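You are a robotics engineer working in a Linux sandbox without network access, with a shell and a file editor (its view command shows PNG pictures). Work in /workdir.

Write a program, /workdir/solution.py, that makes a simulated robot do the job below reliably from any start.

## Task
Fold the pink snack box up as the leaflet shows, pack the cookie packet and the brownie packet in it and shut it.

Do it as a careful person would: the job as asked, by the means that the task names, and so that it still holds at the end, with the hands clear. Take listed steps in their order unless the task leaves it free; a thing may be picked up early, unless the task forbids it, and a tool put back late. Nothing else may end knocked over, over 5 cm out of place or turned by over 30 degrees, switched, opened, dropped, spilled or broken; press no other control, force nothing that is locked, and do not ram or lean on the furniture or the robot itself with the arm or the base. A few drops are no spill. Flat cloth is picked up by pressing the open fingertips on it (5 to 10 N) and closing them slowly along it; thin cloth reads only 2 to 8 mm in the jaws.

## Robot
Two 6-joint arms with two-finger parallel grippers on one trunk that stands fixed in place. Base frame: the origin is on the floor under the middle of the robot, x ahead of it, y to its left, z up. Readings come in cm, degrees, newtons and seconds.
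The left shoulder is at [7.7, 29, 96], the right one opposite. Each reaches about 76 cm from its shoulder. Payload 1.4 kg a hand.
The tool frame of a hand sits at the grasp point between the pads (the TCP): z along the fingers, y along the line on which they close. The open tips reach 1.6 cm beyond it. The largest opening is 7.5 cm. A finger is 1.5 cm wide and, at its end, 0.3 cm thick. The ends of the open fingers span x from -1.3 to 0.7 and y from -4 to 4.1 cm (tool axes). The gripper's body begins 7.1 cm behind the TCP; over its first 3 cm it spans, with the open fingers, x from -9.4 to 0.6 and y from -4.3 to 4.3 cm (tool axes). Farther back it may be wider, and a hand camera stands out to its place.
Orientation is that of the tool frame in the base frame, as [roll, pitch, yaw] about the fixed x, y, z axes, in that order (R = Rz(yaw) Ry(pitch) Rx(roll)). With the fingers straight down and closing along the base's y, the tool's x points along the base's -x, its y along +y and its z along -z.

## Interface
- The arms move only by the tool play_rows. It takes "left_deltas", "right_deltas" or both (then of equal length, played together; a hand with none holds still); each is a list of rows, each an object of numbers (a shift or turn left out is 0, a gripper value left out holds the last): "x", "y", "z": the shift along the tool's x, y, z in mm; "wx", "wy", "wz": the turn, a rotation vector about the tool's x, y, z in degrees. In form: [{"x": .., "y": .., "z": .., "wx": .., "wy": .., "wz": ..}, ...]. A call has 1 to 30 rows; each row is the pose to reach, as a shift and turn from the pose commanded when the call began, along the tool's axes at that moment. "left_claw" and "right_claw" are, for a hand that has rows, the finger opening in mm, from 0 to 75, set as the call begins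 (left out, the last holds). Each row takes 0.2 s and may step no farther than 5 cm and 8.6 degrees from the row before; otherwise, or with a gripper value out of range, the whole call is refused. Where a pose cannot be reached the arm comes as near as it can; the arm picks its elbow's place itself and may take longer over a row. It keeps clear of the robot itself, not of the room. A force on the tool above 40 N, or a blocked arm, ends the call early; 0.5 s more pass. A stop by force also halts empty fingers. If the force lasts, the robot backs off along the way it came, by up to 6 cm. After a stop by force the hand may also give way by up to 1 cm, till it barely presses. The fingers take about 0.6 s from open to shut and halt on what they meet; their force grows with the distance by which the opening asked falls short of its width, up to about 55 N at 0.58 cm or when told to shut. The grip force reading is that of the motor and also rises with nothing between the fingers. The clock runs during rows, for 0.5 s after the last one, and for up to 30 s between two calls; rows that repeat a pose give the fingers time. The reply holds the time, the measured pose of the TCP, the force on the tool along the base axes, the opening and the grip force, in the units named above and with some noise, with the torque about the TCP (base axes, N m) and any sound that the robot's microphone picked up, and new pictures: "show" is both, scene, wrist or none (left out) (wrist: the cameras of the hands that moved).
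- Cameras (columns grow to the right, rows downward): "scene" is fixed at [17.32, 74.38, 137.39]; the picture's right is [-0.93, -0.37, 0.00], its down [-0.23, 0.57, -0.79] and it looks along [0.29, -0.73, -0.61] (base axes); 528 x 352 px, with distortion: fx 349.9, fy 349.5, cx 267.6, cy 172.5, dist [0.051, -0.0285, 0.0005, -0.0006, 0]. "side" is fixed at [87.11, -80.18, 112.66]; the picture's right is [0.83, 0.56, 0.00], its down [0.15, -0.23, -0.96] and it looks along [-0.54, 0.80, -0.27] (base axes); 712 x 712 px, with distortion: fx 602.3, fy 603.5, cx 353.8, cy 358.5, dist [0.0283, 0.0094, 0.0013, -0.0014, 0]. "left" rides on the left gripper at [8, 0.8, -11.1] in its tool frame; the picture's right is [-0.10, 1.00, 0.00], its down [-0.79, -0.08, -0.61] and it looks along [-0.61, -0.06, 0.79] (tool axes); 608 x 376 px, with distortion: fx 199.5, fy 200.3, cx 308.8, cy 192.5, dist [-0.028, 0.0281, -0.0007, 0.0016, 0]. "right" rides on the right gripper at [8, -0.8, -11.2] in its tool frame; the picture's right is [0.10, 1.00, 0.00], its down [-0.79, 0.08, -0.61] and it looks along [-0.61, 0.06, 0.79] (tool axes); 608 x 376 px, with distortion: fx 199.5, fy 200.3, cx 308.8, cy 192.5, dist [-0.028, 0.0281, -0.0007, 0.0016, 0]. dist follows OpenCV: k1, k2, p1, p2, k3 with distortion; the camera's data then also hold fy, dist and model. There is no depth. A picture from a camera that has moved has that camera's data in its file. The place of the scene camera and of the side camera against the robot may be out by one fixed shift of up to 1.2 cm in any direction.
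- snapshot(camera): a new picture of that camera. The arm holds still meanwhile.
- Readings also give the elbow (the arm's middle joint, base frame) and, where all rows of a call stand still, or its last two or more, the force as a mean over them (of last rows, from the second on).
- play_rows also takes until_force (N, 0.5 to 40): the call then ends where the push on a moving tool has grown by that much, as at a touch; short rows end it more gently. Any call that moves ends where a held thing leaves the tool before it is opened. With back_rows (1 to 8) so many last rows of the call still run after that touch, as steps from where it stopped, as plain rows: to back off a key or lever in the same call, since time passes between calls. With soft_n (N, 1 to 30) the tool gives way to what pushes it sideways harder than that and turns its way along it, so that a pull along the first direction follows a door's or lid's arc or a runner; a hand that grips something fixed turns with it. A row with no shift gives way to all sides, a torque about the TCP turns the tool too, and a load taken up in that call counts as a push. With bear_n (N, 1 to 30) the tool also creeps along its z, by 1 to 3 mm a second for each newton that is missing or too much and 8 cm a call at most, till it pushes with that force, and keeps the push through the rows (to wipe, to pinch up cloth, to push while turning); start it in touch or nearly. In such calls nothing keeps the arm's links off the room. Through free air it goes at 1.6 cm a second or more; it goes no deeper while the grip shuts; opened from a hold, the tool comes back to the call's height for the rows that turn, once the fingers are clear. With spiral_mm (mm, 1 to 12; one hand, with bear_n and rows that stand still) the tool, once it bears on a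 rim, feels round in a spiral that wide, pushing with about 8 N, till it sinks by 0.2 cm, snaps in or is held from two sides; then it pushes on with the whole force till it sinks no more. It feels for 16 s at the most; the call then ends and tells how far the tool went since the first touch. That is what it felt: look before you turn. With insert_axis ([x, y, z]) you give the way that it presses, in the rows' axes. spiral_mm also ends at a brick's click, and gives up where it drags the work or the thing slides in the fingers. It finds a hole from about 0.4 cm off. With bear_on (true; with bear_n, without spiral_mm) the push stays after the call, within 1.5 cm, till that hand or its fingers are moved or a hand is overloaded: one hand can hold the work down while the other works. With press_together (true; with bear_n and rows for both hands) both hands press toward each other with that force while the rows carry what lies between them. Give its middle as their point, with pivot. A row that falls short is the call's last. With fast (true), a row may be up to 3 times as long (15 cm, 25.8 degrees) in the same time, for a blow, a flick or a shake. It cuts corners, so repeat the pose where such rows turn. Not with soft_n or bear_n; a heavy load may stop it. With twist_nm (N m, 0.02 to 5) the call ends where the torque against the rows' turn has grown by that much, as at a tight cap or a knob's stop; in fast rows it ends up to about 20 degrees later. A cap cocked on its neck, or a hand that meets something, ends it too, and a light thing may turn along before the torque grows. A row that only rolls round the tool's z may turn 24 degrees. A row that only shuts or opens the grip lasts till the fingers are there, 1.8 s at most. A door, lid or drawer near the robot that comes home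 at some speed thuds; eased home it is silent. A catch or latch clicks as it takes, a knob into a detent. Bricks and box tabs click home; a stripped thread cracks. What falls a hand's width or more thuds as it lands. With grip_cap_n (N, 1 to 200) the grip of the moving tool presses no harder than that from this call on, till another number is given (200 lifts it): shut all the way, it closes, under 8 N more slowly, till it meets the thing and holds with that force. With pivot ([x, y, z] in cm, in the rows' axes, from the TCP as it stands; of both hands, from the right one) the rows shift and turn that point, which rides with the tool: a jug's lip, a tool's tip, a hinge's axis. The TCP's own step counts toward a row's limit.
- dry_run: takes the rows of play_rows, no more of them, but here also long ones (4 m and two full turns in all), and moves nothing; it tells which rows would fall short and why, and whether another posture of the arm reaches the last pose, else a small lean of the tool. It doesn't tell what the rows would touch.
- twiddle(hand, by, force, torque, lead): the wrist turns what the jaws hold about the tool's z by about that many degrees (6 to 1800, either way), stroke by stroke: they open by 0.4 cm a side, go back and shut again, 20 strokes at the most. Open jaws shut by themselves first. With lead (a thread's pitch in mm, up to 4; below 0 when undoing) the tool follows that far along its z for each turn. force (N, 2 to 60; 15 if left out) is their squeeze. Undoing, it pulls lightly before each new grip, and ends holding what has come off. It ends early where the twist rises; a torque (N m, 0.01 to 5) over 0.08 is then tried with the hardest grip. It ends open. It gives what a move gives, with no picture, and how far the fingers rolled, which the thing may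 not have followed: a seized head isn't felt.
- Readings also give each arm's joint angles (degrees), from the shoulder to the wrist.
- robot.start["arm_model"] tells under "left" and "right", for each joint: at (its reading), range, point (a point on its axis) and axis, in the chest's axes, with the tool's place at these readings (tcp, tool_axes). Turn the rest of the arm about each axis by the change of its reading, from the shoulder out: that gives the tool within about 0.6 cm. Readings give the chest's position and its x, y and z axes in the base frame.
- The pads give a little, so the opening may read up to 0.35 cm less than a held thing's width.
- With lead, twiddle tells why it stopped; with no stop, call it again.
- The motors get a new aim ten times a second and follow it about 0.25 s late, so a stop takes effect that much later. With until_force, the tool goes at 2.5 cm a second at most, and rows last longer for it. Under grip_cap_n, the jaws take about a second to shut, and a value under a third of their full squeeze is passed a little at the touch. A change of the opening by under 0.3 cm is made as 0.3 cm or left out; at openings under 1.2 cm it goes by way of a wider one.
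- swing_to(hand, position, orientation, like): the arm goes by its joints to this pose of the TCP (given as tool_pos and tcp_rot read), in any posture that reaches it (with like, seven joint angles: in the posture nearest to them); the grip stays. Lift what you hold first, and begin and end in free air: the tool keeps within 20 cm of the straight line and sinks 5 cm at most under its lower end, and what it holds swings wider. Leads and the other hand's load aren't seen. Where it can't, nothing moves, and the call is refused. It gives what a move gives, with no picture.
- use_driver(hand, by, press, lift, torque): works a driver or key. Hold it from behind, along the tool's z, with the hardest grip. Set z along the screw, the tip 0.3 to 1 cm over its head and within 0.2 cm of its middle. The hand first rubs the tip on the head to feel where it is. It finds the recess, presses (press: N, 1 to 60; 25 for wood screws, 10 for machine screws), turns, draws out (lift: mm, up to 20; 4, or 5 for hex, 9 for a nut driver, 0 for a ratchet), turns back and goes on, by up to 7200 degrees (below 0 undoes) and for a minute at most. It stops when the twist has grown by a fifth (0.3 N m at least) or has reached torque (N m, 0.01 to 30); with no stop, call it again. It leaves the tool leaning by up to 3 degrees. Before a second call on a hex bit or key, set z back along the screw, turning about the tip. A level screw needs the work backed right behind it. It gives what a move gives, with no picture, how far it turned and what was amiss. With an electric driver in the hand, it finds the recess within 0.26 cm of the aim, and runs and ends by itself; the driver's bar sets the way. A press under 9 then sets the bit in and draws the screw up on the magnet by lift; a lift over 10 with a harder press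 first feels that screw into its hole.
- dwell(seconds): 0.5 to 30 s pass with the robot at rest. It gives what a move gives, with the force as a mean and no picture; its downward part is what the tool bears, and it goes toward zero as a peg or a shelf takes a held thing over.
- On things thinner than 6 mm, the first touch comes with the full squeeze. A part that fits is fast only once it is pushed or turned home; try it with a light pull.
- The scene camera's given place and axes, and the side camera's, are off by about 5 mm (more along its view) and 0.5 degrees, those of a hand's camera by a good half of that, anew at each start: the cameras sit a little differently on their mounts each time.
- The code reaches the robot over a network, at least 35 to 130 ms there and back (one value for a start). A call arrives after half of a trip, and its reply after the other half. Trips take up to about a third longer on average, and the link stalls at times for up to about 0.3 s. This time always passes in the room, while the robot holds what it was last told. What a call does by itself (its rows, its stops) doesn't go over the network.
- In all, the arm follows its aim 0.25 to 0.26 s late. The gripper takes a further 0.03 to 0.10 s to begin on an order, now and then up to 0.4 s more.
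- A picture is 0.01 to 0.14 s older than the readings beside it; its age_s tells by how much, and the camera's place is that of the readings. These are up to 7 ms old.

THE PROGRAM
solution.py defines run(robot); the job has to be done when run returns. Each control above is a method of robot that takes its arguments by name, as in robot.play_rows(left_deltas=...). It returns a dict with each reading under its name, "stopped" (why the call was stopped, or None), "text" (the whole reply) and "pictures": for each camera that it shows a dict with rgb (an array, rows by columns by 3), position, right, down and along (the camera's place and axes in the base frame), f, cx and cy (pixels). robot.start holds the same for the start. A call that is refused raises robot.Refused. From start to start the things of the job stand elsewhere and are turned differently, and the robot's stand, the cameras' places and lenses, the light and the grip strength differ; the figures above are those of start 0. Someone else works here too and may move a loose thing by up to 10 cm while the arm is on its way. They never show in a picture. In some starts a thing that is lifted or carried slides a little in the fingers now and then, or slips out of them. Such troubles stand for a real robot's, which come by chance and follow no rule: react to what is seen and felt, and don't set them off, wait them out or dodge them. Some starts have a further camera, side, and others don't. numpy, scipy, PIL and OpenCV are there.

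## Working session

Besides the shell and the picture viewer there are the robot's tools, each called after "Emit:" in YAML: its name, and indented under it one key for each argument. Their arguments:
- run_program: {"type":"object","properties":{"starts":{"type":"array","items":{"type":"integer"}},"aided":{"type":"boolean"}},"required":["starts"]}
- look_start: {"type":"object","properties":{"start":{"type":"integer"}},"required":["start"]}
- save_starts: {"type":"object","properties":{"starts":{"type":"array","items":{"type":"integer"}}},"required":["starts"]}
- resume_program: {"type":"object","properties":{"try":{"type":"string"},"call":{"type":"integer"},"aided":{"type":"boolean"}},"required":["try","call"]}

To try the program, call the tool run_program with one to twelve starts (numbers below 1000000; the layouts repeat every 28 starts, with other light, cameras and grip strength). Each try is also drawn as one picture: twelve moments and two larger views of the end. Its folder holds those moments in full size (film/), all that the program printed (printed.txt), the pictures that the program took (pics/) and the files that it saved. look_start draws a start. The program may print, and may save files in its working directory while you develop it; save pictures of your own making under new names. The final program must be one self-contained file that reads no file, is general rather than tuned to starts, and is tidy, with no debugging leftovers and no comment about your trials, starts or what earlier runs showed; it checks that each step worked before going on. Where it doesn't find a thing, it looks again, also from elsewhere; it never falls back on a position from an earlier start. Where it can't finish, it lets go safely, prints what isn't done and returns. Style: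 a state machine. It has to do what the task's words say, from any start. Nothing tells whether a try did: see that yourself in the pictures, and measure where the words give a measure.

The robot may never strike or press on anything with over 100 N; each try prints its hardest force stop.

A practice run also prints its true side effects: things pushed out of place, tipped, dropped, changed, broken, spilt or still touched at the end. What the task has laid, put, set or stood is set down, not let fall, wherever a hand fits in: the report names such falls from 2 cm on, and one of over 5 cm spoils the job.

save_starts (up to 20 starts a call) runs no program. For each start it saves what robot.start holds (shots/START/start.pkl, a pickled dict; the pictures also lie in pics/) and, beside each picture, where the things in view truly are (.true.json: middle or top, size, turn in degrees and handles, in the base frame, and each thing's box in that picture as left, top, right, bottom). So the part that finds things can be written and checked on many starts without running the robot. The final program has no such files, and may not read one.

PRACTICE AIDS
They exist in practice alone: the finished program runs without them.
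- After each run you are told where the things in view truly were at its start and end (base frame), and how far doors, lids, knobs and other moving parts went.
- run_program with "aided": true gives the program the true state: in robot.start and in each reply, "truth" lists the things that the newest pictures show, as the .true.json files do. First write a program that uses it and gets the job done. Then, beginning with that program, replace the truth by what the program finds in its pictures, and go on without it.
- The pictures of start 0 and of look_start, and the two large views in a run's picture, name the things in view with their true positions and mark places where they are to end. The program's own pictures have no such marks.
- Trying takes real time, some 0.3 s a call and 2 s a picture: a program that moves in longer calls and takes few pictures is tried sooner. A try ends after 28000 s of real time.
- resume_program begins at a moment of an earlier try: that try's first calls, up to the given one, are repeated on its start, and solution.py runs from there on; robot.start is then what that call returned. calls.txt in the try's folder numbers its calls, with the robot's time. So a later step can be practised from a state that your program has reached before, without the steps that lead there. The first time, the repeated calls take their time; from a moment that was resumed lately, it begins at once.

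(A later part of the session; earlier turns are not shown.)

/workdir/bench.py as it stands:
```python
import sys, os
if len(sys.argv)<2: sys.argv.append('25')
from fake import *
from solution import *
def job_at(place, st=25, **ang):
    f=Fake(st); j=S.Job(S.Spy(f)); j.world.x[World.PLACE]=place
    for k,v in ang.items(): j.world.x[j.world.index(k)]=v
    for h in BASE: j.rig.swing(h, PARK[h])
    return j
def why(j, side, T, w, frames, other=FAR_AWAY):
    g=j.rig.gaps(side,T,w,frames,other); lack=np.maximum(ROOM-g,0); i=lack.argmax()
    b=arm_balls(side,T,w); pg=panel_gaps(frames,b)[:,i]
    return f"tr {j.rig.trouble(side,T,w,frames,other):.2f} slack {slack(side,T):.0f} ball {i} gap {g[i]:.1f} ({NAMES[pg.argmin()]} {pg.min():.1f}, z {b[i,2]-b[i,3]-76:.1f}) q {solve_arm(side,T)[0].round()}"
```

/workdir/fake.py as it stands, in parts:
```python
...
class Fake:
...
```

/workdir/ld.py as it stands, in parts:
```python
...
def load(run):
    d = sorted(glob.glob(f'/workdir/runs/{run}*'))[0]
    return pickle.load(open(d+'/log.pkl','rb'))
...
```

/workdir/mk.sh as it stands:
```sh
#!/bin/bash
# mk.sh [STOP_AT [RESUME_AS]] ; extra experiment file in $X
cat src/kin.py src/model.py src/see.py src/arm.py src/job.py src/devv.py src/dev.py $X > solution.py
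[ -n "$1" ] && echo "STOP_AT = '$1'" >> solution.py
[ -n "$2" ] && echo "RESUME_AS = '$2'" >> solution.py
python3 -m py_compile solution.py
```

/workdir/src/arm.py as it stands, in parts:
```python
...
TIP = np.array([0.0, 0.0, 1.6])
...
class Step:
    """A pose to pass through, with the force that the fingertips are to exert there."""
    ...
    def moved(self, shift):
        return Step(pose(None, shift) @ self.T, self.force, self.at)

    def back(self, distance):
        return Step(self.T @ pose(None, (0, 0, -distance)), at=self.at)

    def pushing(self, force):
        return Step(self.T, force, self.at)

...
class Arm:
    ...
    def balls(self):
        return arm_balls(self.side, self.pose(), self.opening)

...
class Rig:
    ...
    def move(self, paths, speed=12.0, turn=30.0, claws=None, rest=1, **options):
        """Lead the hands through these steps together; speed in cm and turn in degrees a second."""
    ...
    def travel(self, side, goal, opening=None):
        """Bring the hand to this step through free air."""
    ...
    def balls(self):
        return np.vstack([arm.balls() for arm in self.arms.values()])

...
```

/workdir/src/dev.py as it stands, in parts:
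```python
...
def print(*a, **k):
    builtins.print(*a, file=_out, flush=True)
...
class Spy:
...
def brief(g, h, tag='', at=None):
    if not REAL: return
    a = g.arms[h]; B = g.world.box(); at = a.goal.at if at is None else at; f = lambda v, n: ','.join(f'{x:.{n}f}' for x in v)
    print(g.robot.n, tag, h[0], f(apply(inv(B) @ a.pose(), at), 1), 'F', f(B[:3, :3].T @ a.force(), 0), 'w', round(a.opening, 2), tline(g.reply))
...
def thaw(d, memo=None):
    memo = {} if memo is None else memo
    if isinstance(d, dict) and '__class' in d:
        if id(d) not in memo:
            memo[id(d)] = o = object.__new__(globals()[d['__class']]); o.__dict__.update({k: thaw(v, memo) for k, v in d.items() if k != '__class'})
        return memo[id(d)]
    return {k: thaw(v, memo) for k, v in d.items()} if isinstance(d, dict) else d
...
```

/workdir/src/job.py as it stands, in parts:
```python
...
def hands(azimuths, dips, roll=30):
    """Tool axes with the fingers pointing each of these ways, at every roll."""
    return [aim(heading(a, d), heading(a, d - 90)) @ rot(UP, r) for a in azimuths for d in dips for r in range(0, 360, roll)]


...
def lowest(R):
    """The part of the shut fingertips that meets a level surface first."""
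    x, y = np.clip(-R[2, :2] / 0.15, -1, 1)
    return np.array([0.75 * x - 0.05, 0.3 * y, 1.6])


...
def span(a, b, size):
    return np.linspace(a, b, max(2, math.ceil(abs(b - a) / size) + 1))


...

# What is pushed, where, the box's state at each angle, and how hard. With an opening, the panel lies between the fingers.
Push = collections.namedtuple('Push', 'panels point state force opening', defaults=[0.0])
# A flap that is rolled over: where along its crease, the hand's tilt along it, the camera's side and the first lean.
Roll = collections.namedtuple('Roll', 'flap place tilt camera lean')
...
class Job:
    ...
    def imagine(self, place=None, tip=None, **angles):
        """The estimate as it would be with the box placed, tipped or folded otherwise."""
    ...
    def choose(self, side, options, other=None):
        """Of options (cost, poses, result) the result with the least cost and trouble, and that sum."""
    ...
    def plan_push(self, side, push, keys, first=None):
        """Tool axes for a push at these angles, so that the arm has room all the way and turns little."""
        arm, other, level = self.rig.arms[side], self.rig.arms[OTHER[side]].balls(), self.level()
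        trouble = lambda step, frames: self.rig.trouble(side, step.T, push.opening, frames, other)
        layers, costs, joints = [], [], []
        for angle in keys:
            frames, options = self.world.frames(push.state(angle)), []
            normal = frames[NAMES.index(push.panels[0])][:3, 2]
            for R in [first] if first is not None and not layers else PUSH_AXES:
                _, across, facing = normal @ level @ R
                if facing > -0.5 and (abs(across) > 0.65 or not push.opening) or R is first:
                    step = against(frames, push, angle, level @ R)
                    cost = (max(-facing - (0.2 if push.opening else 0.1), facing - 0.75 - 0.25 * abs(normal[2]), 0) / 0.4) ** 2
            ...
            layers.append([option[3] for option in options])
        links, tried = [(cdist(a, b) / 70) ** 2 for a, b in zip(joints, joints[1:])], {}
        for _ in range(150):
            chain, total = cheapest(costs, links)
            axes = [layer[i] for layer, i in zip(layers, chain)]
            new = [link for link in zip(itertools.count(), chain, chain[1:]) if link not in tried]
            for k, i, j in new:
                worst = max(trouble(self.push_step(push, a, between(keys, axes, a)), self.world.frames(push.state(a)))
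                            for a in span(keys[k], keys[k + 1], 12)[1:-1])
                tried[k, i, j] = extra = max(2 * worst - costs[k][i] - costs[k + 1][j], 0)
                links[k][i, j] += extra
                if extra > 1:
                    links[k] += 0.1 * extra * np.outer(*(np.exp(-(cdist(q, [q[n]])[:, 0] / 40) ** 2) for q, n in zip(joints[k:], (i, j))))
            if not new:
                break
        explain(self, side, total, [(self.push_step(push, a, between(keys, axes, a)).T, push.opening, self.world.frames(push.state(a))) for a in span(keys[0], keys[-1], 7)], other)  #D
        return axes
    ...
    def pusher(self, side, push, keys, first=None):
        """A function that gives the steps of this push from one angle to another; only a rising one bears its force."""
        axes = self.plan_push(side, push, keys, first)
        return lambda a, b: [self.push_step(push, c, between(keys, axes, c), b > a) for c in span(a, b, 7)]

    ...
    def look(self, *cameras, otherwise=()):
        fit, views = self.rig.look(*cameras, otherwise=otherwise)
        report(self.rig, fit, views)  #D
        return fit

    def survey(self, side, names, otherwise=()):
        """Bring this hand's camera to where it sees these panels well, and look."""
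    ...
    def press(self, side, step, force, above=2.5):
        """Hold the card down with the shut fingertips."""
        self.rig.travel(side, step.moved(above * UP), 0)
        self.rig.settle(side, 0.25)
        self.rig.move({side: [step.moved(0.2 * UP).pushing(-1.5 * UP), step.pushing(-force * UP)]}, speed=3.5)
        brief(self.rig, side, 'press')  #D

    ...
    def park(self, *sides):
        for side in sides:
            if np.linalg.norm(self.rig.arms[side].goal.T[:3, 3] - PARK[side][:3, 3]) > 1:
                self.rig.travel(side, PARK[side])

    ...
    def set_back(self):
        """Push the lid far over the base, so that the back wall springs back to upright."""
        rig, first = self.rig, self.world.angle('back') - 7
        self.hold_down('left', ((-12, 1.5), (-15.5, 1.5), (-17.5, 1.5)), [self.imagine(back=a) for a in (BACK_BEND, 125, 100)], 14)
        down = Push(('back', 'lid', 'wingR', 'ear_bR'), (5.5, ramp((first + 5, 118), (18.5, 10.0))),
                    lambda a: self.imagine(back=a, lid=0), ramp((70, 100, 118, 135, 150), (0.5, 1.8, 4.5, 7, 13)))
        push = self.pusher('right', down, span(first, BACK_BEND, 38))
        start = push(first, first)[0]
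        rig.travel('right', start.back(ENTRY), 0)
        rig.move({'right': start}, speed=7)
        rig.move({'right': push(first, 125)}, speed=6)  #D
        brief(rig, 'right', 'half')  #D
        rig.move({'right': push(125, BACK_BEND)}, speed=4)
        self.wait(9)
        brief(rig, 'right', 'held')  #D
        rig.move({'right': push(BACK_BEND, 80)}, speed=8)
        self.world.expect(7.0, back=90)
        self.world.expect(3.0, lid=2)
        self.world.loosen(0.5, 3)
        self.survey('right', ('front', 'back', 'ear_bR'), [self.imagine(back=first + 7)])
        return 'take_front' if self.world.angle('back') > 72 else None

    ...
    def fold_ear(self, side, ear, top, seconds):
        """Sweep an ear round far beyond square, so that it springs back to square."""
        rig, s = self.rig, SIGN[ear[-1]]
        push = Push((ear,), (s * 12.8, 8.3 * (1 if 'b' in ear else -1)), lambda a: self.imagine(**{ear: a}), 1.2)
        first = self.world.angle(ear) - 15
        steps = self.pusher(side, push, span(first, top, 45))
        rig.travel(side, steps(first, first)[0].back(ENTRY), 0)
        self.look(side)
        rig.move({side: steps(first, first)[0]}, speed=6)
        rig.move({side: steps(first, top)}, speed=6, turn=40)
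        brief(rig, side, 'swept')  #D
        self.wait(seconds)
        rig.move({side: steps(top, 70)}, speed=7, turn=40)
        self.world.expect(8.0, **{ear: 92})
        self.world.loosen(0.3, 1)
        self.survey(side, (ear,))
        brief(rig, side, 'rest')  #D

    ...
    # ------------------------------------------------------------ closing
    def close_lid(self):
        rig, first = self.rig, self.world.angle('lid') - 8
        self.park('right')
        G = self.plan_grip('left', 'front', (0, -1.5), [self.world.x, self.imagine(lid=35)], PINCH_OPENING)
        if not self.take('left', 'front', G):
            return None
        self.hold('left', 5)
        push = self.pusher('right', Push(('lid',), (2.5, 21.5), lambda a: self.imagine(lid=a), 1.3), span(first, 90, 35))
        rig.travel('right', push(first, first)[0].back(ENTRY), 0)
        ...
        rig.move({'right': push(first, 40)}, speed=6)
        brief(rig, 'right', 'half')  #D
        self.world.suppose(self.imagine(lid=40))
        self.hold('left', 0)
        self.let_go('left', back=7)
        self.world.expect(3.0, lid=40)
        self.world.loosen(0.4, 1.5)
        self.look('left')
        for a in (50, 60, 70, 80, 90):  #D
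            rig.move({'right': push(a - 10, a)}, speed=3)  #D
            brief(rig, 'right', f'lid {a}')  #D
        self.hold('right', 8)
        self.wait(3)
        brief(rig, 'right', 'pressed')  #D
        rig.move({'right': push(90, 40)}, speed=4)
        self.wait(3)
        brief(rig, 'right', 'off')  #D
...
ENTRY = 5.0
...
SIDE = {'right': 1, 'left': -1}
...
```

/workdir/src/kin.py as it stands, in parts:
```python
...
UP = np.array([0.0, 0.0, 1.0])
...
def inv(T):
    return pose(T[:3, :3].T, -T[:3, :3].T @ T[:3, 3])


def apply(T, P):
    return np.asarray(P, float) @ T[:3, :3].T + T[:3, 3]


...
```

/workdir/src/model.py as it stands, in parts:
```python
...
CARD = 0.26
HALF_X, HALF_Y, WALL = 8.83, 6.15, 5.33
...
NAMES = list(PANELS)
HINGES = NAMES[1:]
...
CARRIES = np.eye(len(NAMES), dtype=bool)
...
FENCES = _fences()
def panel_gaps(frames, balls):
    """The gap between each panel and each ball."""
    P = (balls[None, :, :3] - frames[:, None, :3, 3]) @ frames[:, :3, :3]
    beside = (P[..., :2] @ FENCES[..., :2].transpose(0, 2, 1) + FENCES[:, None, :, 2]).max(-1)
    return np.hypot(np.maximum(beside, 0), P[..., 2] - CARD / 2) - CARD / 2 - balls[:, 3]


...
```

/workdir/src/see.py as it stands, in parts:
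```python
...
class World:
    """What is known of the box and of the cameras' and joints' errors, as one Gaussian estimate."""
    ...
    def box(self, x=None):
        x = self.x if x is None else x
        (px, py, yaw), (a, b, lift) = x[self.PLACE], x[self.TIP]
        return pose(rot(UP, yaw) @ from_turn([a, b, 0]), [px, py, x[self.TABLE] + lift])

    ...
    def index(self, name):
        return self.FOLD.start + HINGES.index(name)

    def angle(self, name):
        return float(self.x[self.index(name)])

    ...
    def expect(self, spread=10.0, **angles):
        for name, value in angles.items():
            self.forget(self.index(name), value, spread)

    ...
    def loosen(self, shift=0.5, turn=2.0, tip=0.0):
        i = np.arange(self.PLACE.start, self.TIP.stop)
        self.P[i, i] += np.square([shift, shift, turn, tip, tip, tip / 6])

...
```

```bash
cd /workdir && python3 - <<'E'
s = open('src/job.py').read()
s = s.replace("for a in span(keys[k], keys[k + 1], 12)[1:-1])", "for a in np.linspace(keys[k], keys[k + 1], 5)[1:-1])")
open('src/job.py','w').write(s)
E
./mk.sh && time python3 fake.py 25
```

```text
== 18 t26 -> lift_ear 
plan_ear ('ear_fL', 'left') 0.12 [ 0.12  0.   -0.99] holder [ 5.47 -7.57  0.4 ] [ 0.21  0.03 -0.98]
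== 35 t61 -> place_blank 
place ear_fL left [1.   0.09 0.  ] 85 True 2 2 0.22 [ 42.   6. -95.] 0.0
== 45 t72 -> prop_lid 
== 55 t89 -> raise_front 
== 64 t114 -> raise_back 
== 75 t137 -> set_back 
 plan set_back r cost 5.0 worst 0/18 1.4 strain 0.0 ball 20 gap -0.0 wingR [ 12  66  68   8 148 102]
== 86 t175 -> take_front 
== 96 t190 -> fold_ears 
shift to [ 44.   0. -90.]
 plan fold_ear l cost 3.6 worst 26/27 2.1 strain 0.0 ball 52 gap 0.1 wingL [-12  51 112 -34  41 -58]
== 118 t231 -> hand_over 
== 128 t247 -> fold_ears 
== 145 t282 -> square_back 
 plan square_back r cost 1.8 worst 0/3 0.9 strain 0.0 ball 17 gap 0.0 wingR [  6  61  78   2 164  71]
== 149 t291 -> fold_side 
side Roll(flap='innerR', place=0, tilt=22, camera=-1, lean=22) 50
== 164 t313 -> lock_side 
== 171 t323 -> fold_side 
side Roll(flap='innerL', place=-1, tilt=22, camera=-1, lean=22) 50
== 186 t346 -> lock_side 
== 189 t351 -> take_lid 
 plan take_lid l cost 1.0 worst 0/2 1.0 strain 0.1 ball 49 gap 0.5 wingL [  -8   51   89   25   26 -109]
== 200 t368 -> fold_tuck 
Roll(flap='tuck', place=4, tilt=-55, camera=1, lean=0)
== 218 t398 -> fold_wings 
Roll(flap='wingR', place=18.3, tilt=-15, camera=-1, lean=0)
Roll(flap='wingL', place=18.3, tilt=-15, camera=-1, lean=0)
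== 255 t443 -> close_lid 
 plan plan_grip l cost 9.6 worst 1/3 9.1 strain 0.0 ball 55 gap -1.4 tuck [-33  29 119   1  55  49]
== 280 t485 -> None 
time 485 calls 280
real	0m47.779s
user	0m47.922s
sys	0m0.240s
```

```bash
cd /workdir && python3 - <<'E'
s = open('src/job.py').read()
a = s.index("    def close_lid(self):"); b = s.index("        for a in (50, 60, 70, 80, 90):  #D")
s = s[:a] + '''    def hold_ridge(self, side, states, force):
        """Hold the box down by the top of the side wall."""
        frames, options = [self.world.frames(x) for x in states], []
        for v, R in itertools.product((-2, 1), hands(range(0, 360, 22), (65, 55, 45, 35), 30)):
            step = self.step((SIDE[side] * 8.55, v, WALL + CARD), R, lowest(R))
            options.append(((R[2, 2] + 1) * 3, [(step.moved(0.2 * UP).pushing(-force * UP), 0, F) for F in frames], step))
        step = self.choose(side, options)[0]
        held = inv(self.world.box()) @ step.T
        self.rig.travel(side, step.moved(2.5 * UP), 0)
        self.look(side)
        self.press(side, Step(self.world.box() @ held, at=step.at), force, 1.2)

    def close_lid(self):
        rig, first = self.rig, self.world.angle('lid') - 8
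        self.park('right')
        self.hold_ridge('left', [self.imagine(lid=a) for a in (0, 30, 60, 90)], 7)
        push = self.pusher('right', Push(('lid',), (2.5, 21.5), lambda a: self.imagine(lid=a), 1.3), span(first, 90, 35))
        rig.travel('right', push(first, first)[0].back(ENTRY), 0)
        self.look('right')
        rig.move({'right': push(first, first)[0]}, speed=6)
        rig.move({'right': push(first, 40)}, speed=6)
        brief(rig, 'right', 'half')  #D
''' + s[b:]
open('src/job.py','w').write(s)
E
./mk.sh && time python3 fake.py 25 | tail -8; ls runs/022_start25/*.key
```

```text
== 200 t368 -> fold_tuck 
Roll(flap='tuck', place=4, tilt=-55, camera=1, lean=0)
== 218 t398 -> fold_wings 
Roll(flap='wingR', place=18.3, tilt=-15, camera=-1, lean=0)
Roll(flap='wingL', place=18.3, tilt=-15, camera=-1, lean=0)
== 255 t443 -> close_lid 
== 273 t481 -> None 
time 481 calls 273
runs/022_start25/ck_097_take_front.key
runs/022_start25/ck_107_fold_ears.key
runs/022_start25/ck_129_hand_over.key
runs/022_start25/ck_142_fold_ears.key
runs/022_start25/ck_159_fold_side.key
runs/022_start25/ck_174_lock_side.key
runs/022_start25/ck_187_None.key
real	0m47.839s
user	0m47.853s
sys	0m0.273s
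```

Emit:
resume_program:
  try: "022_start25"
  call: 142
  aided: true

```text
start 25: the program ran to its end; ended at 505 s after 57 calls; force stops 0; side effects: snack box right inner is still touched; picture: runs/023_start25/film.png
truly, at the start (base frame, cm): pink snack box middle [45.2, 7.1, 76.1], turned -106.0 degrees; cookie packet middle [60.1, -20.4, 77.6], turned -130.0 degrees; pink snack box inside top [45.6, 7.0, 76.3], turned -106.0 degrees; brownie packet middle [54.5, -27.2, 77.6], turned -130.0 degrees; pink snack box front wall middle [36.8, 9.5, 76.1], turned to 0.0 degrees (shut 90.0, open 0.0); pink snack box right front ear middle [33.8, -1.3, 76.1], turned to -0.0 degrees (shut 90.0, open 0.0); pink snack box left front ear middle [39.9, 20.3, 76.1], turned to -0.0 degrees (shut 90.0, open 0.0); pink snack box right outer wall middle [42.1, -3.9, 76.1], turned to 0.0 degrees (shut 90.0, open 0.0); pink snack box right wall top middle [41.2, -6.8, 76.1], turned to 0.0 degrees (shut 90.0, open 0.0); pink snack box left outer wall middle [48.3, 18.2, 76.1], turned to 0.0 degrees (shut 90.0, open 0.0); pink snack box right inner wall middle [40.4, -9.6, 76.1], turned to 0.0 degrees (shut 90.0, open 0.0); pink snack box left wall top middle [49.2, 21.1, 76.1], turned to 0.0 degrees (shut 90.0, open 0.0); pink snack box back wall middle [53.7, 4.7, 76.1], turned to -0.0 degrees (shut 90.0, open 0.0); pink snack box left inner wall middle [50.0, 23.9, 76.1], turned to 0.0 degrees (shut 90.0, open 0.0); pink snack box right back ear middle [50.5, -6.0, 76.1], turned to 0.0 degrees (shut 90.0, open 0.0); pink snack box left back ear middle [56.6, 15.5, 76.1], turned to 0.0 degrees (shut 90.0, open 0.0)
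truly, at the end (base frame, cm): pink snack box middle [44.7, 0.4, 76.1], turned -86.0 degrees; cookie packet middle [60.1, -20.4, 77.6], turned -130.0 degrees; pink snack box inside top [45.1, 0.4, 76.3], turned -86.0 degrees; brownie packet middle [54.5, -27.2, 77.6], turned -130.0 degrees; pink snack box right wall top middle [45.3, -8.1, 81.8], turned to 26.1 degrees (shut 90.0, open 0.0); pink snack box right inner wall middle [45.1, -5.7, 80.8], turned to 91.7 degrees (shut 90.0, open 0.0); pink snack box right outer wall middle [45.3, -8.4, 78.8], turned to 91.7 degrees (shut 90.0, open 0.0); pink snack box right front ear middle [41.2, -7.9, 79.1], turned to 101.1 degrees (shut 90.0, open 0.0); pink snack box right back ear middle [49.5, -7.6, 79.3], turned to 94.7 degrees (shut 90.0, open 0.0); pink snack box front wall middle [38.0, -0.1, 78.7], turned to 79.2 degrees (shut 90.0, open 0.0); pink snack box right lid wing middle [54.6, -8.6, 87.2], turned to 1.4 degrees (shut 90.0, open 0.0); pink snack box back wall middle [51.6, 0.8, 78.7], turned to 73.7 degrees (shut 90.0, open 0.0); pink snack box lid middle [53.9, 1.0, 87.0], turned to 0.6 degrees (shut 90.0, open 0.0); pink snack box left back ear middle [48.4, 8.8, 79.3], turned to 97.1 degrees (shut 90.0, open 0.0); pink snack box left front ear middle [40.2, 8.2, 79.1], turned to 96.7 degrees (shut 90.0, open 0.0); pink snack box tuck flap middle [56.2, 1.2, 95.0], turned to -0.7 degrees (shut 90.0, open 0.0)
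truly, parts that move: pink snack box front wall turns from 90 (shut) to 0 (open) degrees: 0 at the start, 0 to 90.8 on the way, 79.2 at the end; pink snack box right front ear turns from 90 (shut) to 0 (open) degrees: -0 at the start, -0 to 166.7 on the way, 101.1 at the end; pink snack box left front ear turns from 90 (shut) to 0 (open) degrees: -0 at the start, -0 to 165.3 on the way, 96.7 at the end; pink snack box right outer wall turns from 90 (shut) to 0 (open) degrees: 0 at the start, 0 to 92.4 on the way, 91.7 at the end; pink snack box right wall top turns from 90 (shut) to 0 (open) degrees: 0 at the start, 0 to 34.9 on the way, 26.1 at the end; pink snack box left outer wall turns from 90 (shut) to 0 (open) degrees: 0 at the start, -0.1 to 9.1 on the way, 0.8 at the end; pink snack box right inner wall turns from 90 (shut) to 0 (open) degrees: 0 at the start, 0 to 94.3 on the way, 91.7 at the end; pink snack box left wall top turns from 90 (shut) to 0 (open) degrees: 0 at the start, -0.6 to 0.4 on the way, -0.2 at the end
```

```bash
cd /workdir; cat runs/023_start25/out.txt
```

```text
resume /workdir/runs/022_start25/ck_142_fold_ears.key 0.06
144 look  r 0.83 n111 d 0.3,-0.2,-1.0  
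146 swept r 9.5,6.7,2.3 F -5,1,-1 w 0.0 F=91 B=90 efR=1 ebR=53 wR=10 efL=97 ebL=97 tL=-1 box=44.4,1.5,-79
150 look  r 0.72 n156 d 0.4,-0.7,0.4 lid=20 ebR=56/46 wR=8/1 
150 rest r 13.9,0.3,12.5 F -1,1,-1 w 0.0 F=89 B=82 ebR=46 wR=1 box=44.2,0.9,-84
152 look  r 0.71 n157 d 0.4,-0.8,0.4 lid=19 ebR=51/46 wR=9 
154 swept r 4.9,-3.6,2.4 F -0,0,-2 w 0.0 efR=167 tL=0 box=44.2,0.8,-84
158 look  r 0.60 n132 d 0.3,-0.5,0.8 lid=19 efR=92/96 wR=8/1 
158 rest r 10.9,-3.9,13.1 F -1,0,-3 w 0.0 efR=96
== 159 t409 -> square_back F=89 B=82 efR=96 ebR=46 wR=1 efL=97 ebL=97 box=44.2,0.8,-84
 plan square_back r cost 3.1 worst 0/6 1.4 strain 0.0 ball 51 gap 0.3 wingR [  9  70  70 -25 150  68]
162 squared r 6.1,7.6,11.6 F -1,1,1 w 0.0 B=92 lid=1 tuck=-1 box=44.2,0.7,-84
163 left r 6.1,12.4,9.9 F -1,1,1 w 0.0 B=86 wR=2 box=44.2,0.7,-85
== 163 t423 -> fold_side F=89 B=86 lid=1 tuck=-1 efR=96 ebR=46 wR=2 efL=97 ebL=97 box=44.2,0.7,-85
side Roll(flap='innerR', place=-1, tilt=22, camera=-1, lean=22) 50
165 look  r 0.68 n158 d 0.2,-0.5,1.2 B=84/86 lid=3 efR=94/96 wR=8 
167 carried l -4.6,-5.9,4.0 F 2,-0,-1 w 0.23 F=88 oL=9 box=44.0,0.7,-86,t9,z77.6
168 under r 18.3,-1.3,-2.9 F -1,1,-1 w 0.0 box=44.1,0.7,-86,t9,z77.6
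169 carried l -4.0,-5.6,4.3 F -1,0,0 w 0.23 F=86 B=83 oR=10 tR=5 iR=5 oL=1 box=44.5,0.1,-87,t2,z76.4
171 outer r 9.4,-0.7,10.1 F -1,0,-1 w 0.0 F=87 B=62 ebR=86 oR=83 tR=7 iR=6 box=44.5,0.3,-87
172 roll 25 r 7.0,-0.8,10.1 F -2,0,-2 w 2.49 B=63 ebR=93 oR=91 tR=15 iR=14
173 roll 50 r 5.1,-0.8,9.1 F -1,1,-3 w 4.19 ebR=97 tR=35 iR=17
174 roll 75 r 4.2,-0.8,7.3 F -0,1,-4 w 5.29 ebR=94 oR=90 tR=25 iR=54
175 roll 100 r 4.3,-0.8,6.1 F 0,1,-7 w 5.59 ebR=90 oR=89 tR=14 iR=80 wR=1
176 roll 122 r 4.6,-0.6,5.8 F 0,4,-12 w 4.74 B=64 ebR=91 oR=90 tR=10 iR=85
177 roll 140 r 5.5,-0.6,5.8 F -0,5,-16 w 3.84 efR=101 ebR=92 oR=91 tR=7 iR=89
178 shut r 6.7,-0.5,5.7 F -2,7,-18 w 3.85 efR=102 iR=90
== 178 t457 -> lock_side F=87 B=64 efR=102 ebR=92 oR=91 tR=7 iR=90 wR=1 efL=97 ebL=97 oL=1 box=44.5,0.3,-87
179 squeeze r 7.0,-0.4,5.8 F -2,7,-18 w 3.45 B=65 efR=103
180 drag 4/8 r 7.2,-0.7,5.0 F -2,7,-26 w 3.21 B=66 efR=113 iR=92 box=44.5,0.3,-86
181 drag 8/15 r 7.2,-0.9,4.7 F -2,7,-32 w 3.22 efR=114 ebR=93 tR=9
182 ease r 6.7,-0.3,5.5 F -3,8,-18 w 3.1 B=67 ebR=92 tR=8 iR=94
183 shut 6 r 7.1,-0.4,5.6 F -2,7,-21 w 3.07 B=68 efR=105 tR=11 iR=92
184 hard r 7.8,-0.1,6.2 F -3,8,-24 w 0.22 efR=109 ebR=96 tR=24 iR=73
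185 lean in r 8.1,0.1,6.1 F -0,7,-21 w 0.0 B=69 efR=99 ebR=94 iR=76
186 lean out r 8.0,0.2,6.1 F -6,8,-24 w 0.0 efR=110 ebR=95 tR=26 iR=74 box=44.6,0.3,-86
187 home r 7.1,0.7,6.0 F -2,7,-17 w 0.0 B=70 efR=114 ebR=94 tR=23 iR=81
 plan lock_side l cost 5.4 worst 0/2 4.3 strain 0.0 ball 52 gap -0.5 other [-45  34 124 -29  94 -93]
route left lack 0.17
194 STOP stopped in row 9 (left hand): the arm was blocked (hand on something outside); the commanded pose is now the measured one
194 press l 8.7,-4.3,6.2 F -6,-2,4 w 0.0 F=79 B=73 efR=106 ebR=96 oR=92 tR=27 iR=84 box=44.6,0.4,-86
195 ridge 6 r 6.9,0.9,5.7 F -2,5,-15 w 0.0 box=44.7,0.4,-86
196 ridge 2 r 6.9,0.9,5.7 F -2,5,-15 w 0.0 efR=105 iR=86
197 ridge 30 r 6.9,1.0,5.7 F -2,4,-15 w 0.0 efR=104 iR=87
199 end r 6.7,1.2,5.5 F -1,4,-13 w 0.0 B=74 efR=101 ebR=95 tR=26 iR=92
== 199 t505 -> None F=79 B=74 lid=1 tuck=-1 efR=101 ebR=95 oR=92 tR=26 iR=92 wR=1 efL=97 ebL=97 box=44.7,0.4,-86
```

```bash
cd /workdir && cat > t7.py <<'E'
import sys; sys.argv=['x','25']
from bench import *
import pickle
state,n,job=pickle.load(open('runs/022_start25/ck_142_fold_ears.pkl','rb')); j=thaw(job); j.rig.robot=S.Spy(Fake(25))
print({k:round(j.world.angle(k)) for k in HINGES}, j.world.x[World.PLACE])
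ear='ear_bR'; s=1
push = Push((ear,), (s * 12.8, 8.3), lambda a: j.imagine(**{ear: a}), 1.2)
first=j.world.angle(ear)-15
steps=j.pusher('right',push,span(first,162,45))
B=inv(j.world.box())
for a,st in zip(span(first,162,7),steps(first,162)):
    T=B@st.T
    print(round(a), apply(T,TIP).round(1), 'z',T[:3,2].round(2),'x',T[:3,0].round(2), why(j,'right',st.T,0,j.frames(**{ear:a})))
E
python3 t7.py; ls runs/023_start25/film runs/023_start25/pics | head -40
```

```text
{'front': 89, 'back': 69, 'lid': 0, 'tuck': 0, 'ear_fR': 0, 'ear_bR': 0, 'outerR': 0, 'topR': 0, 'innerR': 0, 'wingR': 2, 'ear_fL': 97, 'ear_bL': 98, 'outerL': 0, 'topL': 0, 'innerL': 0, 'wingL': 0} [ 43.27  -0.49 -89.6 ]
-15 [12.1  9.8  1. ] z [-0.34  0.   -0.94] x [-0.81 -0.5   0.3 ] tr 0.30 slack 33 ball 47 gap 0.6 (ear_bR 6.8, z 4.5) q [  9.  63.  58.  55. 110.  69.]
-8 [12.5  9.3  1.2] z [-0.34  0.   -0.94] x [-0.81 -0.5   0.3 ] tr 0.13 slack 34 ball 11 gap 0.1 (ear_bR 0.1, z 3.6) q [  8.  62.  61.  54. 110.  69.]
-1 [12.8  8.8  1.4] z [-0.34  0.   -0.94] x [-0.81 -0.5   0.3 ] tr 0.11 slack 35 ball 8 gap -0.0 (ear_bR -0.0, z 3.1) q [  8.  60.  64.  53. 110.  68.]
5 [13.   8.2  1.6] z [-0.34  0.   -0.94] x [-0.81 -0.5   0.3 ] tr 0.11 slack 36 ball 8 gap -0.0 (ear_bR -0.0, z 3.3) q [  8.  58.  67.  52. 110.  68.]
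12 [13.1  7.6  1.9] z [-0.34  0.   -0.94] x [-0.81 -0.5   0.3 ] tr 0.12 slack 37 ball 8 gap -0.0 (ear_bR -0.0, z 3.6) q [  8.  57.  70.  51. 110.  68.]
19 [13.1  7.   2.1] z [-0.34  0.   -0.94] x [-0.81 -0.5   0.3 ] tr 0.14 slack 38 ball 8 gap -0.0 (ear_bR -0.0, z 3.8) q [  8.  55.  73.  50. 110.  68.]
26 [12.9  6.2  2.4] z [-0.34  0.   -0.94] x [-0.81 -0.5   0.3 ] tr 0.17 slack 39 ball 8 gap -0.1 (ear_bR -0.1, z 4.1) q [  8.  53.  75.  49. 110.  69.]
33 [12.7  5.7  2.6] z [-0.33  0.02 -0.94] x [-0.81 -0.52  0.28] tr 0.14 slack 42 ball 8 gap -0.0 (ear_bR -0.0, z 4.3) q [  9.  51.  79.  46. 109.  68.]
39 [12.5  5.2  2.8] z [-0.31  0.05 -0.95] x [-0.8  -0.56  0.23] tr 0.13 slack 45 ball 8 gap -0.0 (ear_bR -0.0, z 4.5) q [ 10.  48.  83.  43. 108.  67.]
46 [12.2  4.7  3. ] z [-0.3   0.09 -0.95] x [-0.78 -0.59  0.19] tr 0.11 slack 49 ball 8 gap 0.0 (ear_bR 0.0, z 4.6) q [ 11.  45.  87.  39. 106.  66.]
53 [11.9  4.3  3.2] z [-0.28  0.13 -0.95] x [-0.77 -0.63  0.14] tr 0.08 slack 53 ball 32 gap 0.1 (ear_bR 0.1, z 5.0) q [ 12.  43.  91.  35. 104.  65.]
60 [11.5  3.9  3.3] z [-0.27  0.17 -0.95] x [-0.75 -0.66  0.1 ] tr 0.06 slack 54 ball 32 gap 0.1 (ear_bR 0.1, z 5.1) q [ 13.  40.  95.  32. 103.  64.]
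67 [11.1  3.6  3.4] z [-0.25  0.2  -0.95] x [-0.73 -0.68  0.05] tr 0.05 slack 55 ball 32 gap 0.1 (ear_bR 0.1, z 5.2) q [ 15.  38.  98.  29. 101.  63.]
74 [10.6  3.3  3.5] z [-0.24  0.24 -0.94] x [-0.71 -0.71 -0.  ] tr 0.04 slack 56 ball 29 gap -0.0 (ear_bR -0.0, z 4.6) q [ 16.  36. 100.  26. 100.  62.]
80 [10.   3.1  3.6] z [-0.26  0.28 -0.93] x [-0.66 -0.75 -0.04] tr 0.02 slack 59 ball 29 gap 0.0 (ear_bR 0.0, z 4.7) q [ 17.  35. 103.  22. 100.  59.]
87 [9.4 3.  3.7] z [-0.28  0.31 -0.91] x [-0.61 -0.79 -0.08] tr 0.00 slack 62 ball 29 gap 0.2 (ear_bR 0.2, z 4.7) q [ 18.  34. 105.  18. 100.  56.]
94 [8.9 2.9 3.7] z [-0.3   0.34 -0.89] x [-0.56 -0.82 -0.12] tr 0.00 slack 65 ball 0 gap 0.3 (ear_bR 0.3, z 3.3) q [ 19.  33. 107.  14. 100.  53.]
101 [8.3 2.9 3.7] z [-0.32  0.37 -0.87] x [-0.51 -0.84 -0.17] tr 0.00 slack 66 ball 24 gap -0.0 (ear_bR -0.0, z 3.4) q [ 19.  33. 109.  11. 101.  50.]
108 [7.7 3.  3.7] z [-0.34  0.39 -0.85] x [-0.45 -0.86 -0.22] tr 0.00 slack 64 ball 0 gap 0.4 (ear_bR 0.4, z 3.2) q [ 20.  32. 111.   7. 101.  47.]
114 [7.1 3.1 3.6] z [-0.37  0.42 -0.83] x [-0.4  -0.88 -0.26] tr 0.00 slack 63 ball 24 gap -0.0 (ear_bR -0.0, z 3.3) q [ 21.  32. 112.   4. 102.  44.]
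121 [6.6 3.3 3.5] z [-0.37  0.43 -0.82] x [-0.36 -0.88 -0.3 ] tr 0.00 slack 63 ball 25 gap -0.0 (ear_bR -0.0, z 3.5) q [ 22.  33. 112.   2. 101.  42.]
128 [6.2 3.5 3.5] z [-0.34  0.45 -0.82] x [-0.34 -0.88 -0.34] tr 0.00 slack 64 ball 25 gap -0.0 (ear_bR -0.0, z 3.4) q [ 23.  33. 111.   2.  98.  41.]
135 [5.8 3.8 3.3] z [-0.31  0.47 -0.83] x [-0.32 -0.87 -0.37] tr 0.00 slack 65 ball 25 gap -0.0 (ear_bR -0.0, z 3.3) q [ 25.  33. 110.   3.  95.  41.]
142 [5.4 4.1 3.2] z [-0.28  0.49 -0.83] x [-0.3  -0.86 -0.41] tr 0.00 slack 66 ball 0 gap 0.5 (ear_bR 0.5, z 2.7) q [ 26.  34. 109.   3.  93.  40.]
148 [5.1 4.5 3.1] z [-0.25  0.5  -0.83] x [-0.28 -0.86 -0.44] tr 0.00 slack 67 ball 0 gap 0.5 (ear_bR 0.5, z 2.5) q [ 27.  35. 108.   3.  90.  39.]
155 [4.8 4.9 2.9] z [-0.22  0.52 -0.82] x [-0.25 -0.85 -0.47] tr 0.00 slack 68 ball 0 gap 0.5 (ear_bR 0.5, z 2.4) q [ 28.  35. 107.   3.  87.  38.]
162 [4.5 5.3 2.8] z [-0.2   0.54 -0.82] x [-0.23 -0.84 -0.5 ] tr 0.00 slack 70 ball 25 gap -0.0 (ear_bR -0.0, z 2.7) q [ 29.  36. 105.   4.  85.  37.]
runs/023_start25/film:
00_183s.png
01_204s.png
02_223s.png
03_250s.png
04_271s.png
05_303s.png
06_319s.png
07_376s.png
08_397s.png
09_444s.png
10_467s.png
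11_505s.png

runs/023_start25/pics:
184_right.json
184_right.png
190_right.json
190_right.png
193_right.json
193_right.png
200_right.json
200_right.png
208_right.json
208_right.png
```

```bash
cd /workdir && python3 - <<'E'
s = open('src/job.py').read()
s = s.replace("""# What is pushed, where, the box's state at each angle, and how hard. With an opening, the panel lies between the fingers.
Push = collections.namedtuple('Push', 'panels point state force opening', defaults=[0.0])""",
"""# What is pushed, where, the box's state at each angle, and how hard. With an opening, the panel lies between the
# fingers. Sway lists other angles that the back wall may take meanwhile.
Push = collections.namedtuple('Push', 'panels point state force opening sway', defaults=[0.0, ()])""")
s = s.replace("""        trouble = lambda step, frames: self.rig.trouble(side, step.T, push.opening, frames, other)
""", """        lids, on_lid = [self.frames(back=a) for a in push.sway], CARRIES[NAMES.index('lid')][:, None, None]
        trouble = lambda step, frames: self.rig.trouble(side, step.T, push.opening, [frames] + [np.where(on_lid, F, frames) for F in lids], other)
""")
s = s.replace("""lambda a: self.imagine(**{ear: a}), 1.2)
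        first = self.world.angle(ear) - 15""", """lambda a: self.imagine(**{ear: a}), 1.2, sway=(81, 92))
        first = self.world.angle(ear) - 15""")
s = s.replace("""        self.world.expect(3.0, lid=2)
        self.world.loosen(0.5, 3)
        self.survey('right', ('front', 'back', 'ear_bR')""", """        self.world.expect(3.0, lid=2, ear_bL=-8, ear_bR=-8)
        self.world.loosen(0.5, 3)
        self.survey('right', ('front', 'back', 'ear_bR')""")
s = s.replace("""        self.world.expect(8.0, **{ear: 92})
""", """        self.world.expect(8.0, **{ear: 92})
        if 'b' in ear:
            self.world.expect(6.0, back=72)
""")
open('src/job.py','w').write(s)
s = open('src/model.py').read()
s = s.replace('''    P = (balls[None, :, :3] - frames[:, None, :3, 3]) @ frames[:, :3, :3]
    beside = (P[..., :2] @ FENCES[..., :2].transpose(0, 2, 1) + FENCES[:, None, :, 2]).max(-1)
    return np.hypot(np.maximum(beside, 0), P[..., 2] - CARD / 2) - CARD / 2 - balls[:, 3]
''', '''    frames = np.reshape(frames, (-1, len(NAMES), 4, 4))
    P = frames[..., :3, :3].swapaxes(-1, -2) @ (balls[:, :3].T - frames[..., :3, 3:])
    beside = (FENCES[..., :2] @ P[..., :2, :] + FENCES[..., 2:]).max(-2)
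    return np.hypot(np.maximum(beside, 0), P[..., 2, :] - CARD / 2).min(0) - CARD / 2 - balls[:, 3]
''').replace('"""The gap between each panel and each ball."""', '"""The gap between each panel and each ball; the least one if several sets of frames are given."""')
open('src/model.py','w').write(s)
E
sed -i 's/lambda a: j.imagine(\*\*{ear: a}), 1.2)/lambda a: j.imagine(**{ear: a}), 1.2, sway=(81,92))/; s/j.frames(\*\*{ear:a})))/j.frames(back=90,**{ear:a})))/' t7.py; ./mk.sh; time python3 t7.py; cat src/kin.py
```

```text
{'front': 89, 'back': 69, 'lid': 0, 'tuck': 0, 'ear_fR': 0, 'ear_bR': 0, 'outerR': 0, 'topR': 0, 'innerR': 0, 'wingR': 2, 'ear_fL': 97, 'ear_bL': 98, 'outerL': 0, 'topL': 0, 'innerL': 0, 'wingL': 0} [ 43.27  -0.49 -89.6 ]
 plan <module> r cost 4.7 worst 0/27 1.2 strain 0.0 ball 19 gap -0.1 other [  8  67  54  52 124  14]
-15 [12.1  9.9  1. ] z [-0.57  0.04 -0.82] x [-0.07 -1.   -0.  ] tr 1.21 slack 28 ball 19 gap -0.1 (ear_bR 5.0, z 3.8) q [  8.  67.  54.  52. 124.  14.]
-8 [12.5  9.4  1.2] z [-0.57  0.07 -0.82] x [-0.13 -0.99 -0.  ] tr 0.62 slack 42 ball 19 gap 0.1 (ear_bR 5.1, z 4.0) q [  7.  63.  62.  46. 124.  17.]
-1 [12.8  8.9  1.4] z [-0.56  0.11 -0.82] x [-0.19 -0.98 -0.  ] tr 0.09 slack 48 ball 19 gap 0.6 (ear_bR 5.2, z 4.2) q [  7.  59.  69.  40. 123.  21.]
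5 [13.   8.3  1.6] z [-0.56  0.14 -0.82] x [-0.24 -0.97 -0.  ] tr 0.00 slack 53 ball 0 gap 1.4 (ear_bR 1.8, z 1.2) q [  6.  55.  76.  35. 123.  24.]
12 [13.1  7.7  1.8] z [-0.55  0.17 -0.82] x [-0.3  -0.95 -0.  ] tr 0.00 slack 56 ball 0 gap 1.6 (outerR 1.6, z 1.4) q [  6.  52.  82.  30. 122.  28.]
19 [13.1  7.1  2.1] z [-0.54  0.2  -0.82] x [-0.36 -0.93 -0.  ] tr 0.00 slack 57 ball 0 gap 1.6 (outerR 1.6, z 1.6) q [  6.  49.  88.  26. 121.  32.]
26 [13.1  6.5  2.3] z [-0.52  0.24 -0.82] x [-0.41 -0.91 -0.  ] tr 0.00 slack 58 ball 0 gap 1.6 (ear_bR 1.6, z 1.9) q [  7.  46.  93.  21. 120.  36.]
33 [12.9  5.9  2.5] z [-0.51  0.27 -0.82] x [-0.46 -0.89 -0.  ] tr 0.00 slack 60 ball 0 gap 1.4 (ear_bR 1.4, z 2.1) q [  7.  43.  98.  17. 118.  40.]
39 [12.6  5.3  2.8] z [-0.49  0.3  -0.82] x [-0.52 -0.86 -0.  ] tr 0.00 slack 61 ball 0 gap 1.3 (ear_bR 1.3, z 2.3) q [  8.  40. 103.  13. 117.  44.]
46 [12.3  4.7  3. ] z [-0.47  0.32 -0.82] x [-0.57 -0.82 -0.  ] tr 0.00 slack 63 ball 0 gap 1.1 (ear_bR 1.1, z 2.5) q [  9.  38. 107.  10. 115.  49.]
53 [11.9  4.3  3.2] z [-0.45  0.35 -0.82] x [-0.61 -0.79 -0.  ] tr 0.00 slack 64 ball 0 gap 0.9 (ear_bR 0.9, z 2.7) q [ 10.  36. 111.   7. 113.  53.]
60 [11.4  3.9  3.3] z [-0.43  0.38 -0.82] x [-0.66 -0.75 -0.  ] tr 0.00 slack 61 ball 0 gap 0.8 (ear_bR 0.8, z 2.9) q [ 11.  34. 114.   4. 111.  57.]
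67 [10.9  3.5  3.4] z [-0.41  0.4  -0.82] x [-0.7  -0.71 -0.  ] tr 0.00 slack 56 ball 0 gap 0.6 (ear_bR 0.6, z 3.0) q [ 12.  32. 117.   1. 108.  62.]
74 [10.5  3.3  3.5] z [-0.38  0.43 -0.82] x [-0.74 -0.67 -0.  ] tr 0.00 slack 52 ball 0 gap 0.5 (ear_bR 0.5, z 3.1) q [ 14.  31. 119.  -1. 106.  66.]
80 [9.9 3.1 3.6] z [-0.41  0.45 -0.8 ] x [-0.74 -0.67 -0.  ] tr 0.00 slack 51 ball 0 gap 0.4 (ear_bR 0.4, z 3.2) q [ 14.  30. 121.  -6. 107.  67.]
87 [9.4 3.  3.7] z [-0.43  0.47 -0.77] x [-0.74 -0.67 -0.  ] tr 0.00 slack 50 ball 0 gap 0.3 (ear_bR 0.3, z 3.2) q [ 15.  30. 124. -10. 107.  68.]
94 [8.8 2.9 3.7] z [-0.45  0.5  -0.74] x [-0.74 -0.67 -0.  ] tr 0.01 slack 49 ball 24 gap -0.1 (ear_bR -0.1, z 3.5) q [ 15.  30. 126. -15. 108.  69.]
101 [8.3 2.9 3.7] z [-0.47  0.52 -0.72] x [-0.74 -0.67 -0.  ] tr 0.05 slack 48 ball 24 gap -0.2 (ear_bR -0.2, z 3.5) q [ 16.  31. 127. -19. 108.  70.]
108 [7.7 3.  3.7] z [-0.49  0.54 -0.69] x [-0.74 -0.67 -0.  ] tr 0.13 slack 46 ball 24 gap -0.3 (ear_bR -0.3, z 3.5) q [ 16.  32. 129. -24. 109.  71.]
114 [7.2 3.1 3.6] z [-0.5   0.56 -0.66] x [-0.74 -0.67 -0.  ] tr 0.06 slack 45 ball 24 gap -0.2 (ear_bR -0.2, z 3.4) q [ 17.  33. 130. -29. 109.  72.]
121 [6.6 3.3 3.5] z [-0.52  0.58 -0.63] x [-0.74 -0.67 -0.  ] tr 0.14 slack 44 ball 25 gap -0.3 (ear_bR -0.3, z 3.4) q [ 17.  34. 131. -33. 110.  73.]
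128 [6.1 3.6 3.4] z [-0.54  0.6  -0.6 ] x [-0.74 -0.67 -0.  ] tr 0.09 slack 44 ball 1 gap -0.3 (ear_bR -0.3, z 2.9) q [ 17.  36. 131. -38. 110.  74.]
135 [5.7 3.9 3.3] z [-0.55  0.61 -0.56] x [-0.74 -0.67 -0.  ] tr 0.11 slack 43 ball 26 gap -0.2 (ear_bR -0.2, z 3.5) q [ 18.  38. 131. -43. 110.  75.]
142 [5.3 4.3 3.2] z [-0.57  0.63 -0.53] x [-0.74 -0.67 -0.  ] tr 0.19 slack 41 ball 28 gap -0.3 (ear_bR -0.3, z 3.3) q [ 18.  40. 131. -47. 111.  76.]
148 [5.  4.6 3. ] z [-0.58  0.65 -0.49] x [-0.74 -0.67 -0.  ] tr 0.20 slack 36 ball 28 gap -0.3 (ear_bR -0.3, z 3.2) q [ 18.  43. 131. -52. 111.  77.]
155 [4.7 5.  2.9] z [-0.59  0.66 -0.46] x [-0.74 -0.67 -0.  ] tr 0.20 slack 32 ball 27 gap -0.3 (ear_bR -0.3, z 3.0) q [ 18.  45. 131. -56. 112.  78.]
162 [4.5 5.4 2.7] z [-0.61  0.67 -0.42] x [-0.74 -0.67 -0.  ] tr 0.25 slack 28 ball 4 gap -0.4 (ear_bR -0.4, z 2.4) q [ 18.  48. 130. -60. 112.  79.]
import collections
import functools
import itertools
import math
import time

import cv2
import numpy as np
from scipy.spatial.distance import cdist
from scipy.spatial.transform import Rotation

UP = np.array([0.0, 0.0, 1.0])


def unit(v):
    v = np.asarray(v, float)
    return v / np.linalg.norm(v)


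def cos(deg):
    return math.cos(math.radians(deg))


def sin(deg):
    return math.sin(math.radians(deg))


def cross(a, b):
    return np.array([a[1] * b[2] - a[2] * b[1], a[2] * b[0] - a[0] * b[2], a[0] * b[1] - a[1] * b[0]])


def rot(axis, deg):
    return Rotation.from_rotvec(unit(axis) * math.radians(deg)).as_matrix()


def pose(R=None, p=(0, 0, 0)):
    T = np.eye(4)
    if R is not None:
        T[:3, :3] = R
    T[:3, 3] = p
    return T


def inv(T):
    return pose(T[:3, :3].T, -T[:3, :3].T @ T[:3, 3])


def apply(T, P):
    return np.asarray(P, float) @ T[:3, :3].T + T[:3, 3]


def turn_of(R):
    return np.degrees(Rotation.from_matrix(R).as_rotvec())


def from_turn(w):
    return Rotation.from_rotvec(np.radians(w)).as_matrix()


def aim(z, x):
    """Tool axes with the fingers along z and the camera side as near to x as may be."""
    z = unit(z)
    x = unit(np.asarray(x, float) - z * np.dot(x, z))
    return np.column_stack([x, cross(z, x), z])


def blend(A, B, s):
    R = A[:3, :3] @ from_turn(s * turn_of(A[:3, :3].T @ B[:3, :3]))
    return pose(R, A[:3, 3] + s * (B[:3, 3] - A[:3, 3]))


BASE = {'left': np.array([6.0, 30.0, 96.0]), 'right': np.array([6.0, -30.0, 96.0])}
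UPPER, FORE, FORE_BEND, LINK4, LINK6, TOOL_OFF = 26.4, 25.22, 13.77, 7.4, 16.65, 4.4
LIMITS = np.array([[-148, 173], [-88, 118], [2, 175], [-88, 88], [2, 178], [-118, 118]], float)


def solve_arm(side, T):
    """Joint angles (base, shoulder, elbow, pitch, swing, roll), the spare reach and the link points."""
    x, z, p = T[:3, 0], T[:3, 2], T[:3, 3]
    W = p - TOOL_OFF * x - LINK6 * z - BASE[side]
    a = math.atan2(W[1], W[0])
    r = np.array([math.cos(a), math.sin(a), 0.0])
    n = np.array([-r[1], r[0], 0.0])
    swing = math.asin(np.clip(z @ n, -1, 1))
    dip = math.atan2(-z[2], z @ r)
    d = math.cos(dip) * r - math.sin(dip) * UP
    P = W - LINK4 * d - 2.0 * r
    u, v = P @ r, P[2]
    L = math.hypot(u, v)
    spare = UPPER + FORE - L
    c = np.clip((L * L - UPPER ** 2 - FORE ** 2) / (2 * UPPER * FORE), -1, 1)
    bend = math.acos(c)
    lean = math.atan2(u, v) - math.atan2(FORE * math.sin(bend), UPPER + FORE * c)
    q2, q3 = math.degrees(lean), math.degrees(bend) + FORE_BEND
    q4 = math.degrees(dip) + 90 - q2 - q3
    x0 = cross(n, d)
    q6 = math.degrees(math.atan2(cross(x0, x) @ z, x0 @ x))
    q = np.array([math.degrees(a), q2, q3, q4, 90 + math.degrees(swing), q6])
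    S = BASE[side] + 2.0 * r
    elbow = S + UPPER * (math.sin(lean) * r + math.cos(lean) * UP)
    return q, spare, np.array([S, elbow, S + P, BASE[side] + W])


def forward(side, q):
    """Tool pose at these joint angles, and the Jacobian there (metres and radians)."""
    a, q2, q3, q4, q5, q6 = np.radians(q)
    r = np.array([math.cos(a), math.sin(a), 0.0])
    n = np.array([-r[1], r[0], 0.0])
    S = BASE[side] + 2.0 * r
    E = S + UPPER * (math.sin(q2) * r + math.cos(q2) * UP)
    b = q2 + q3 - math.radians(FORE_BEND)
    P = E + FORE * (math.sin(b) * r + math.cos(b) * UP)
    dip = q2 + q3 + q4 - math.pi / 2
    d = math.cos(dip) * r - math.sin(dip) * UP
    W = P + LINK4 * d
    z = math.sin(q5) * d - math.cos(q5) * n
    x0 = cross(n, d)
    x = math.cos(q6) * x0 + math.sin(q6) * cross(z, x0)
    T = pose(np.column_stack([x, cross(z, x), z]), W + TOOL_OFF * x + LINK6 * z)
    axes = np.array([UP, n, n, n, -x0, z])
    points = np.array([BASE[side], S, E, P, W, W])
    return T, np.vstack([np.cross(axes, T[:3, 3] - points).T / 100, axes.T])


def slack(side, T):
    """How far the pose is from the arm's limits, in degrees (below 0: out of reach)."""
    q, spare, _ = solve_arm(side, T)
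    m = min((q - LIMITS[:, 0]).min(), (LIMITS[:, 1] - q).min())
    return min(m, (spare - 0.3) * 10)


def read_pose(reply, side):
    R = Rotation.from_euler('xyz', reply[side + '_tcp_rot'], degrees=True).as_matrix()
    return pose(R, reply[side + '_tool_pos'])
real	0m6.314s
user	0m6.374s
sys	0m0.116s
```

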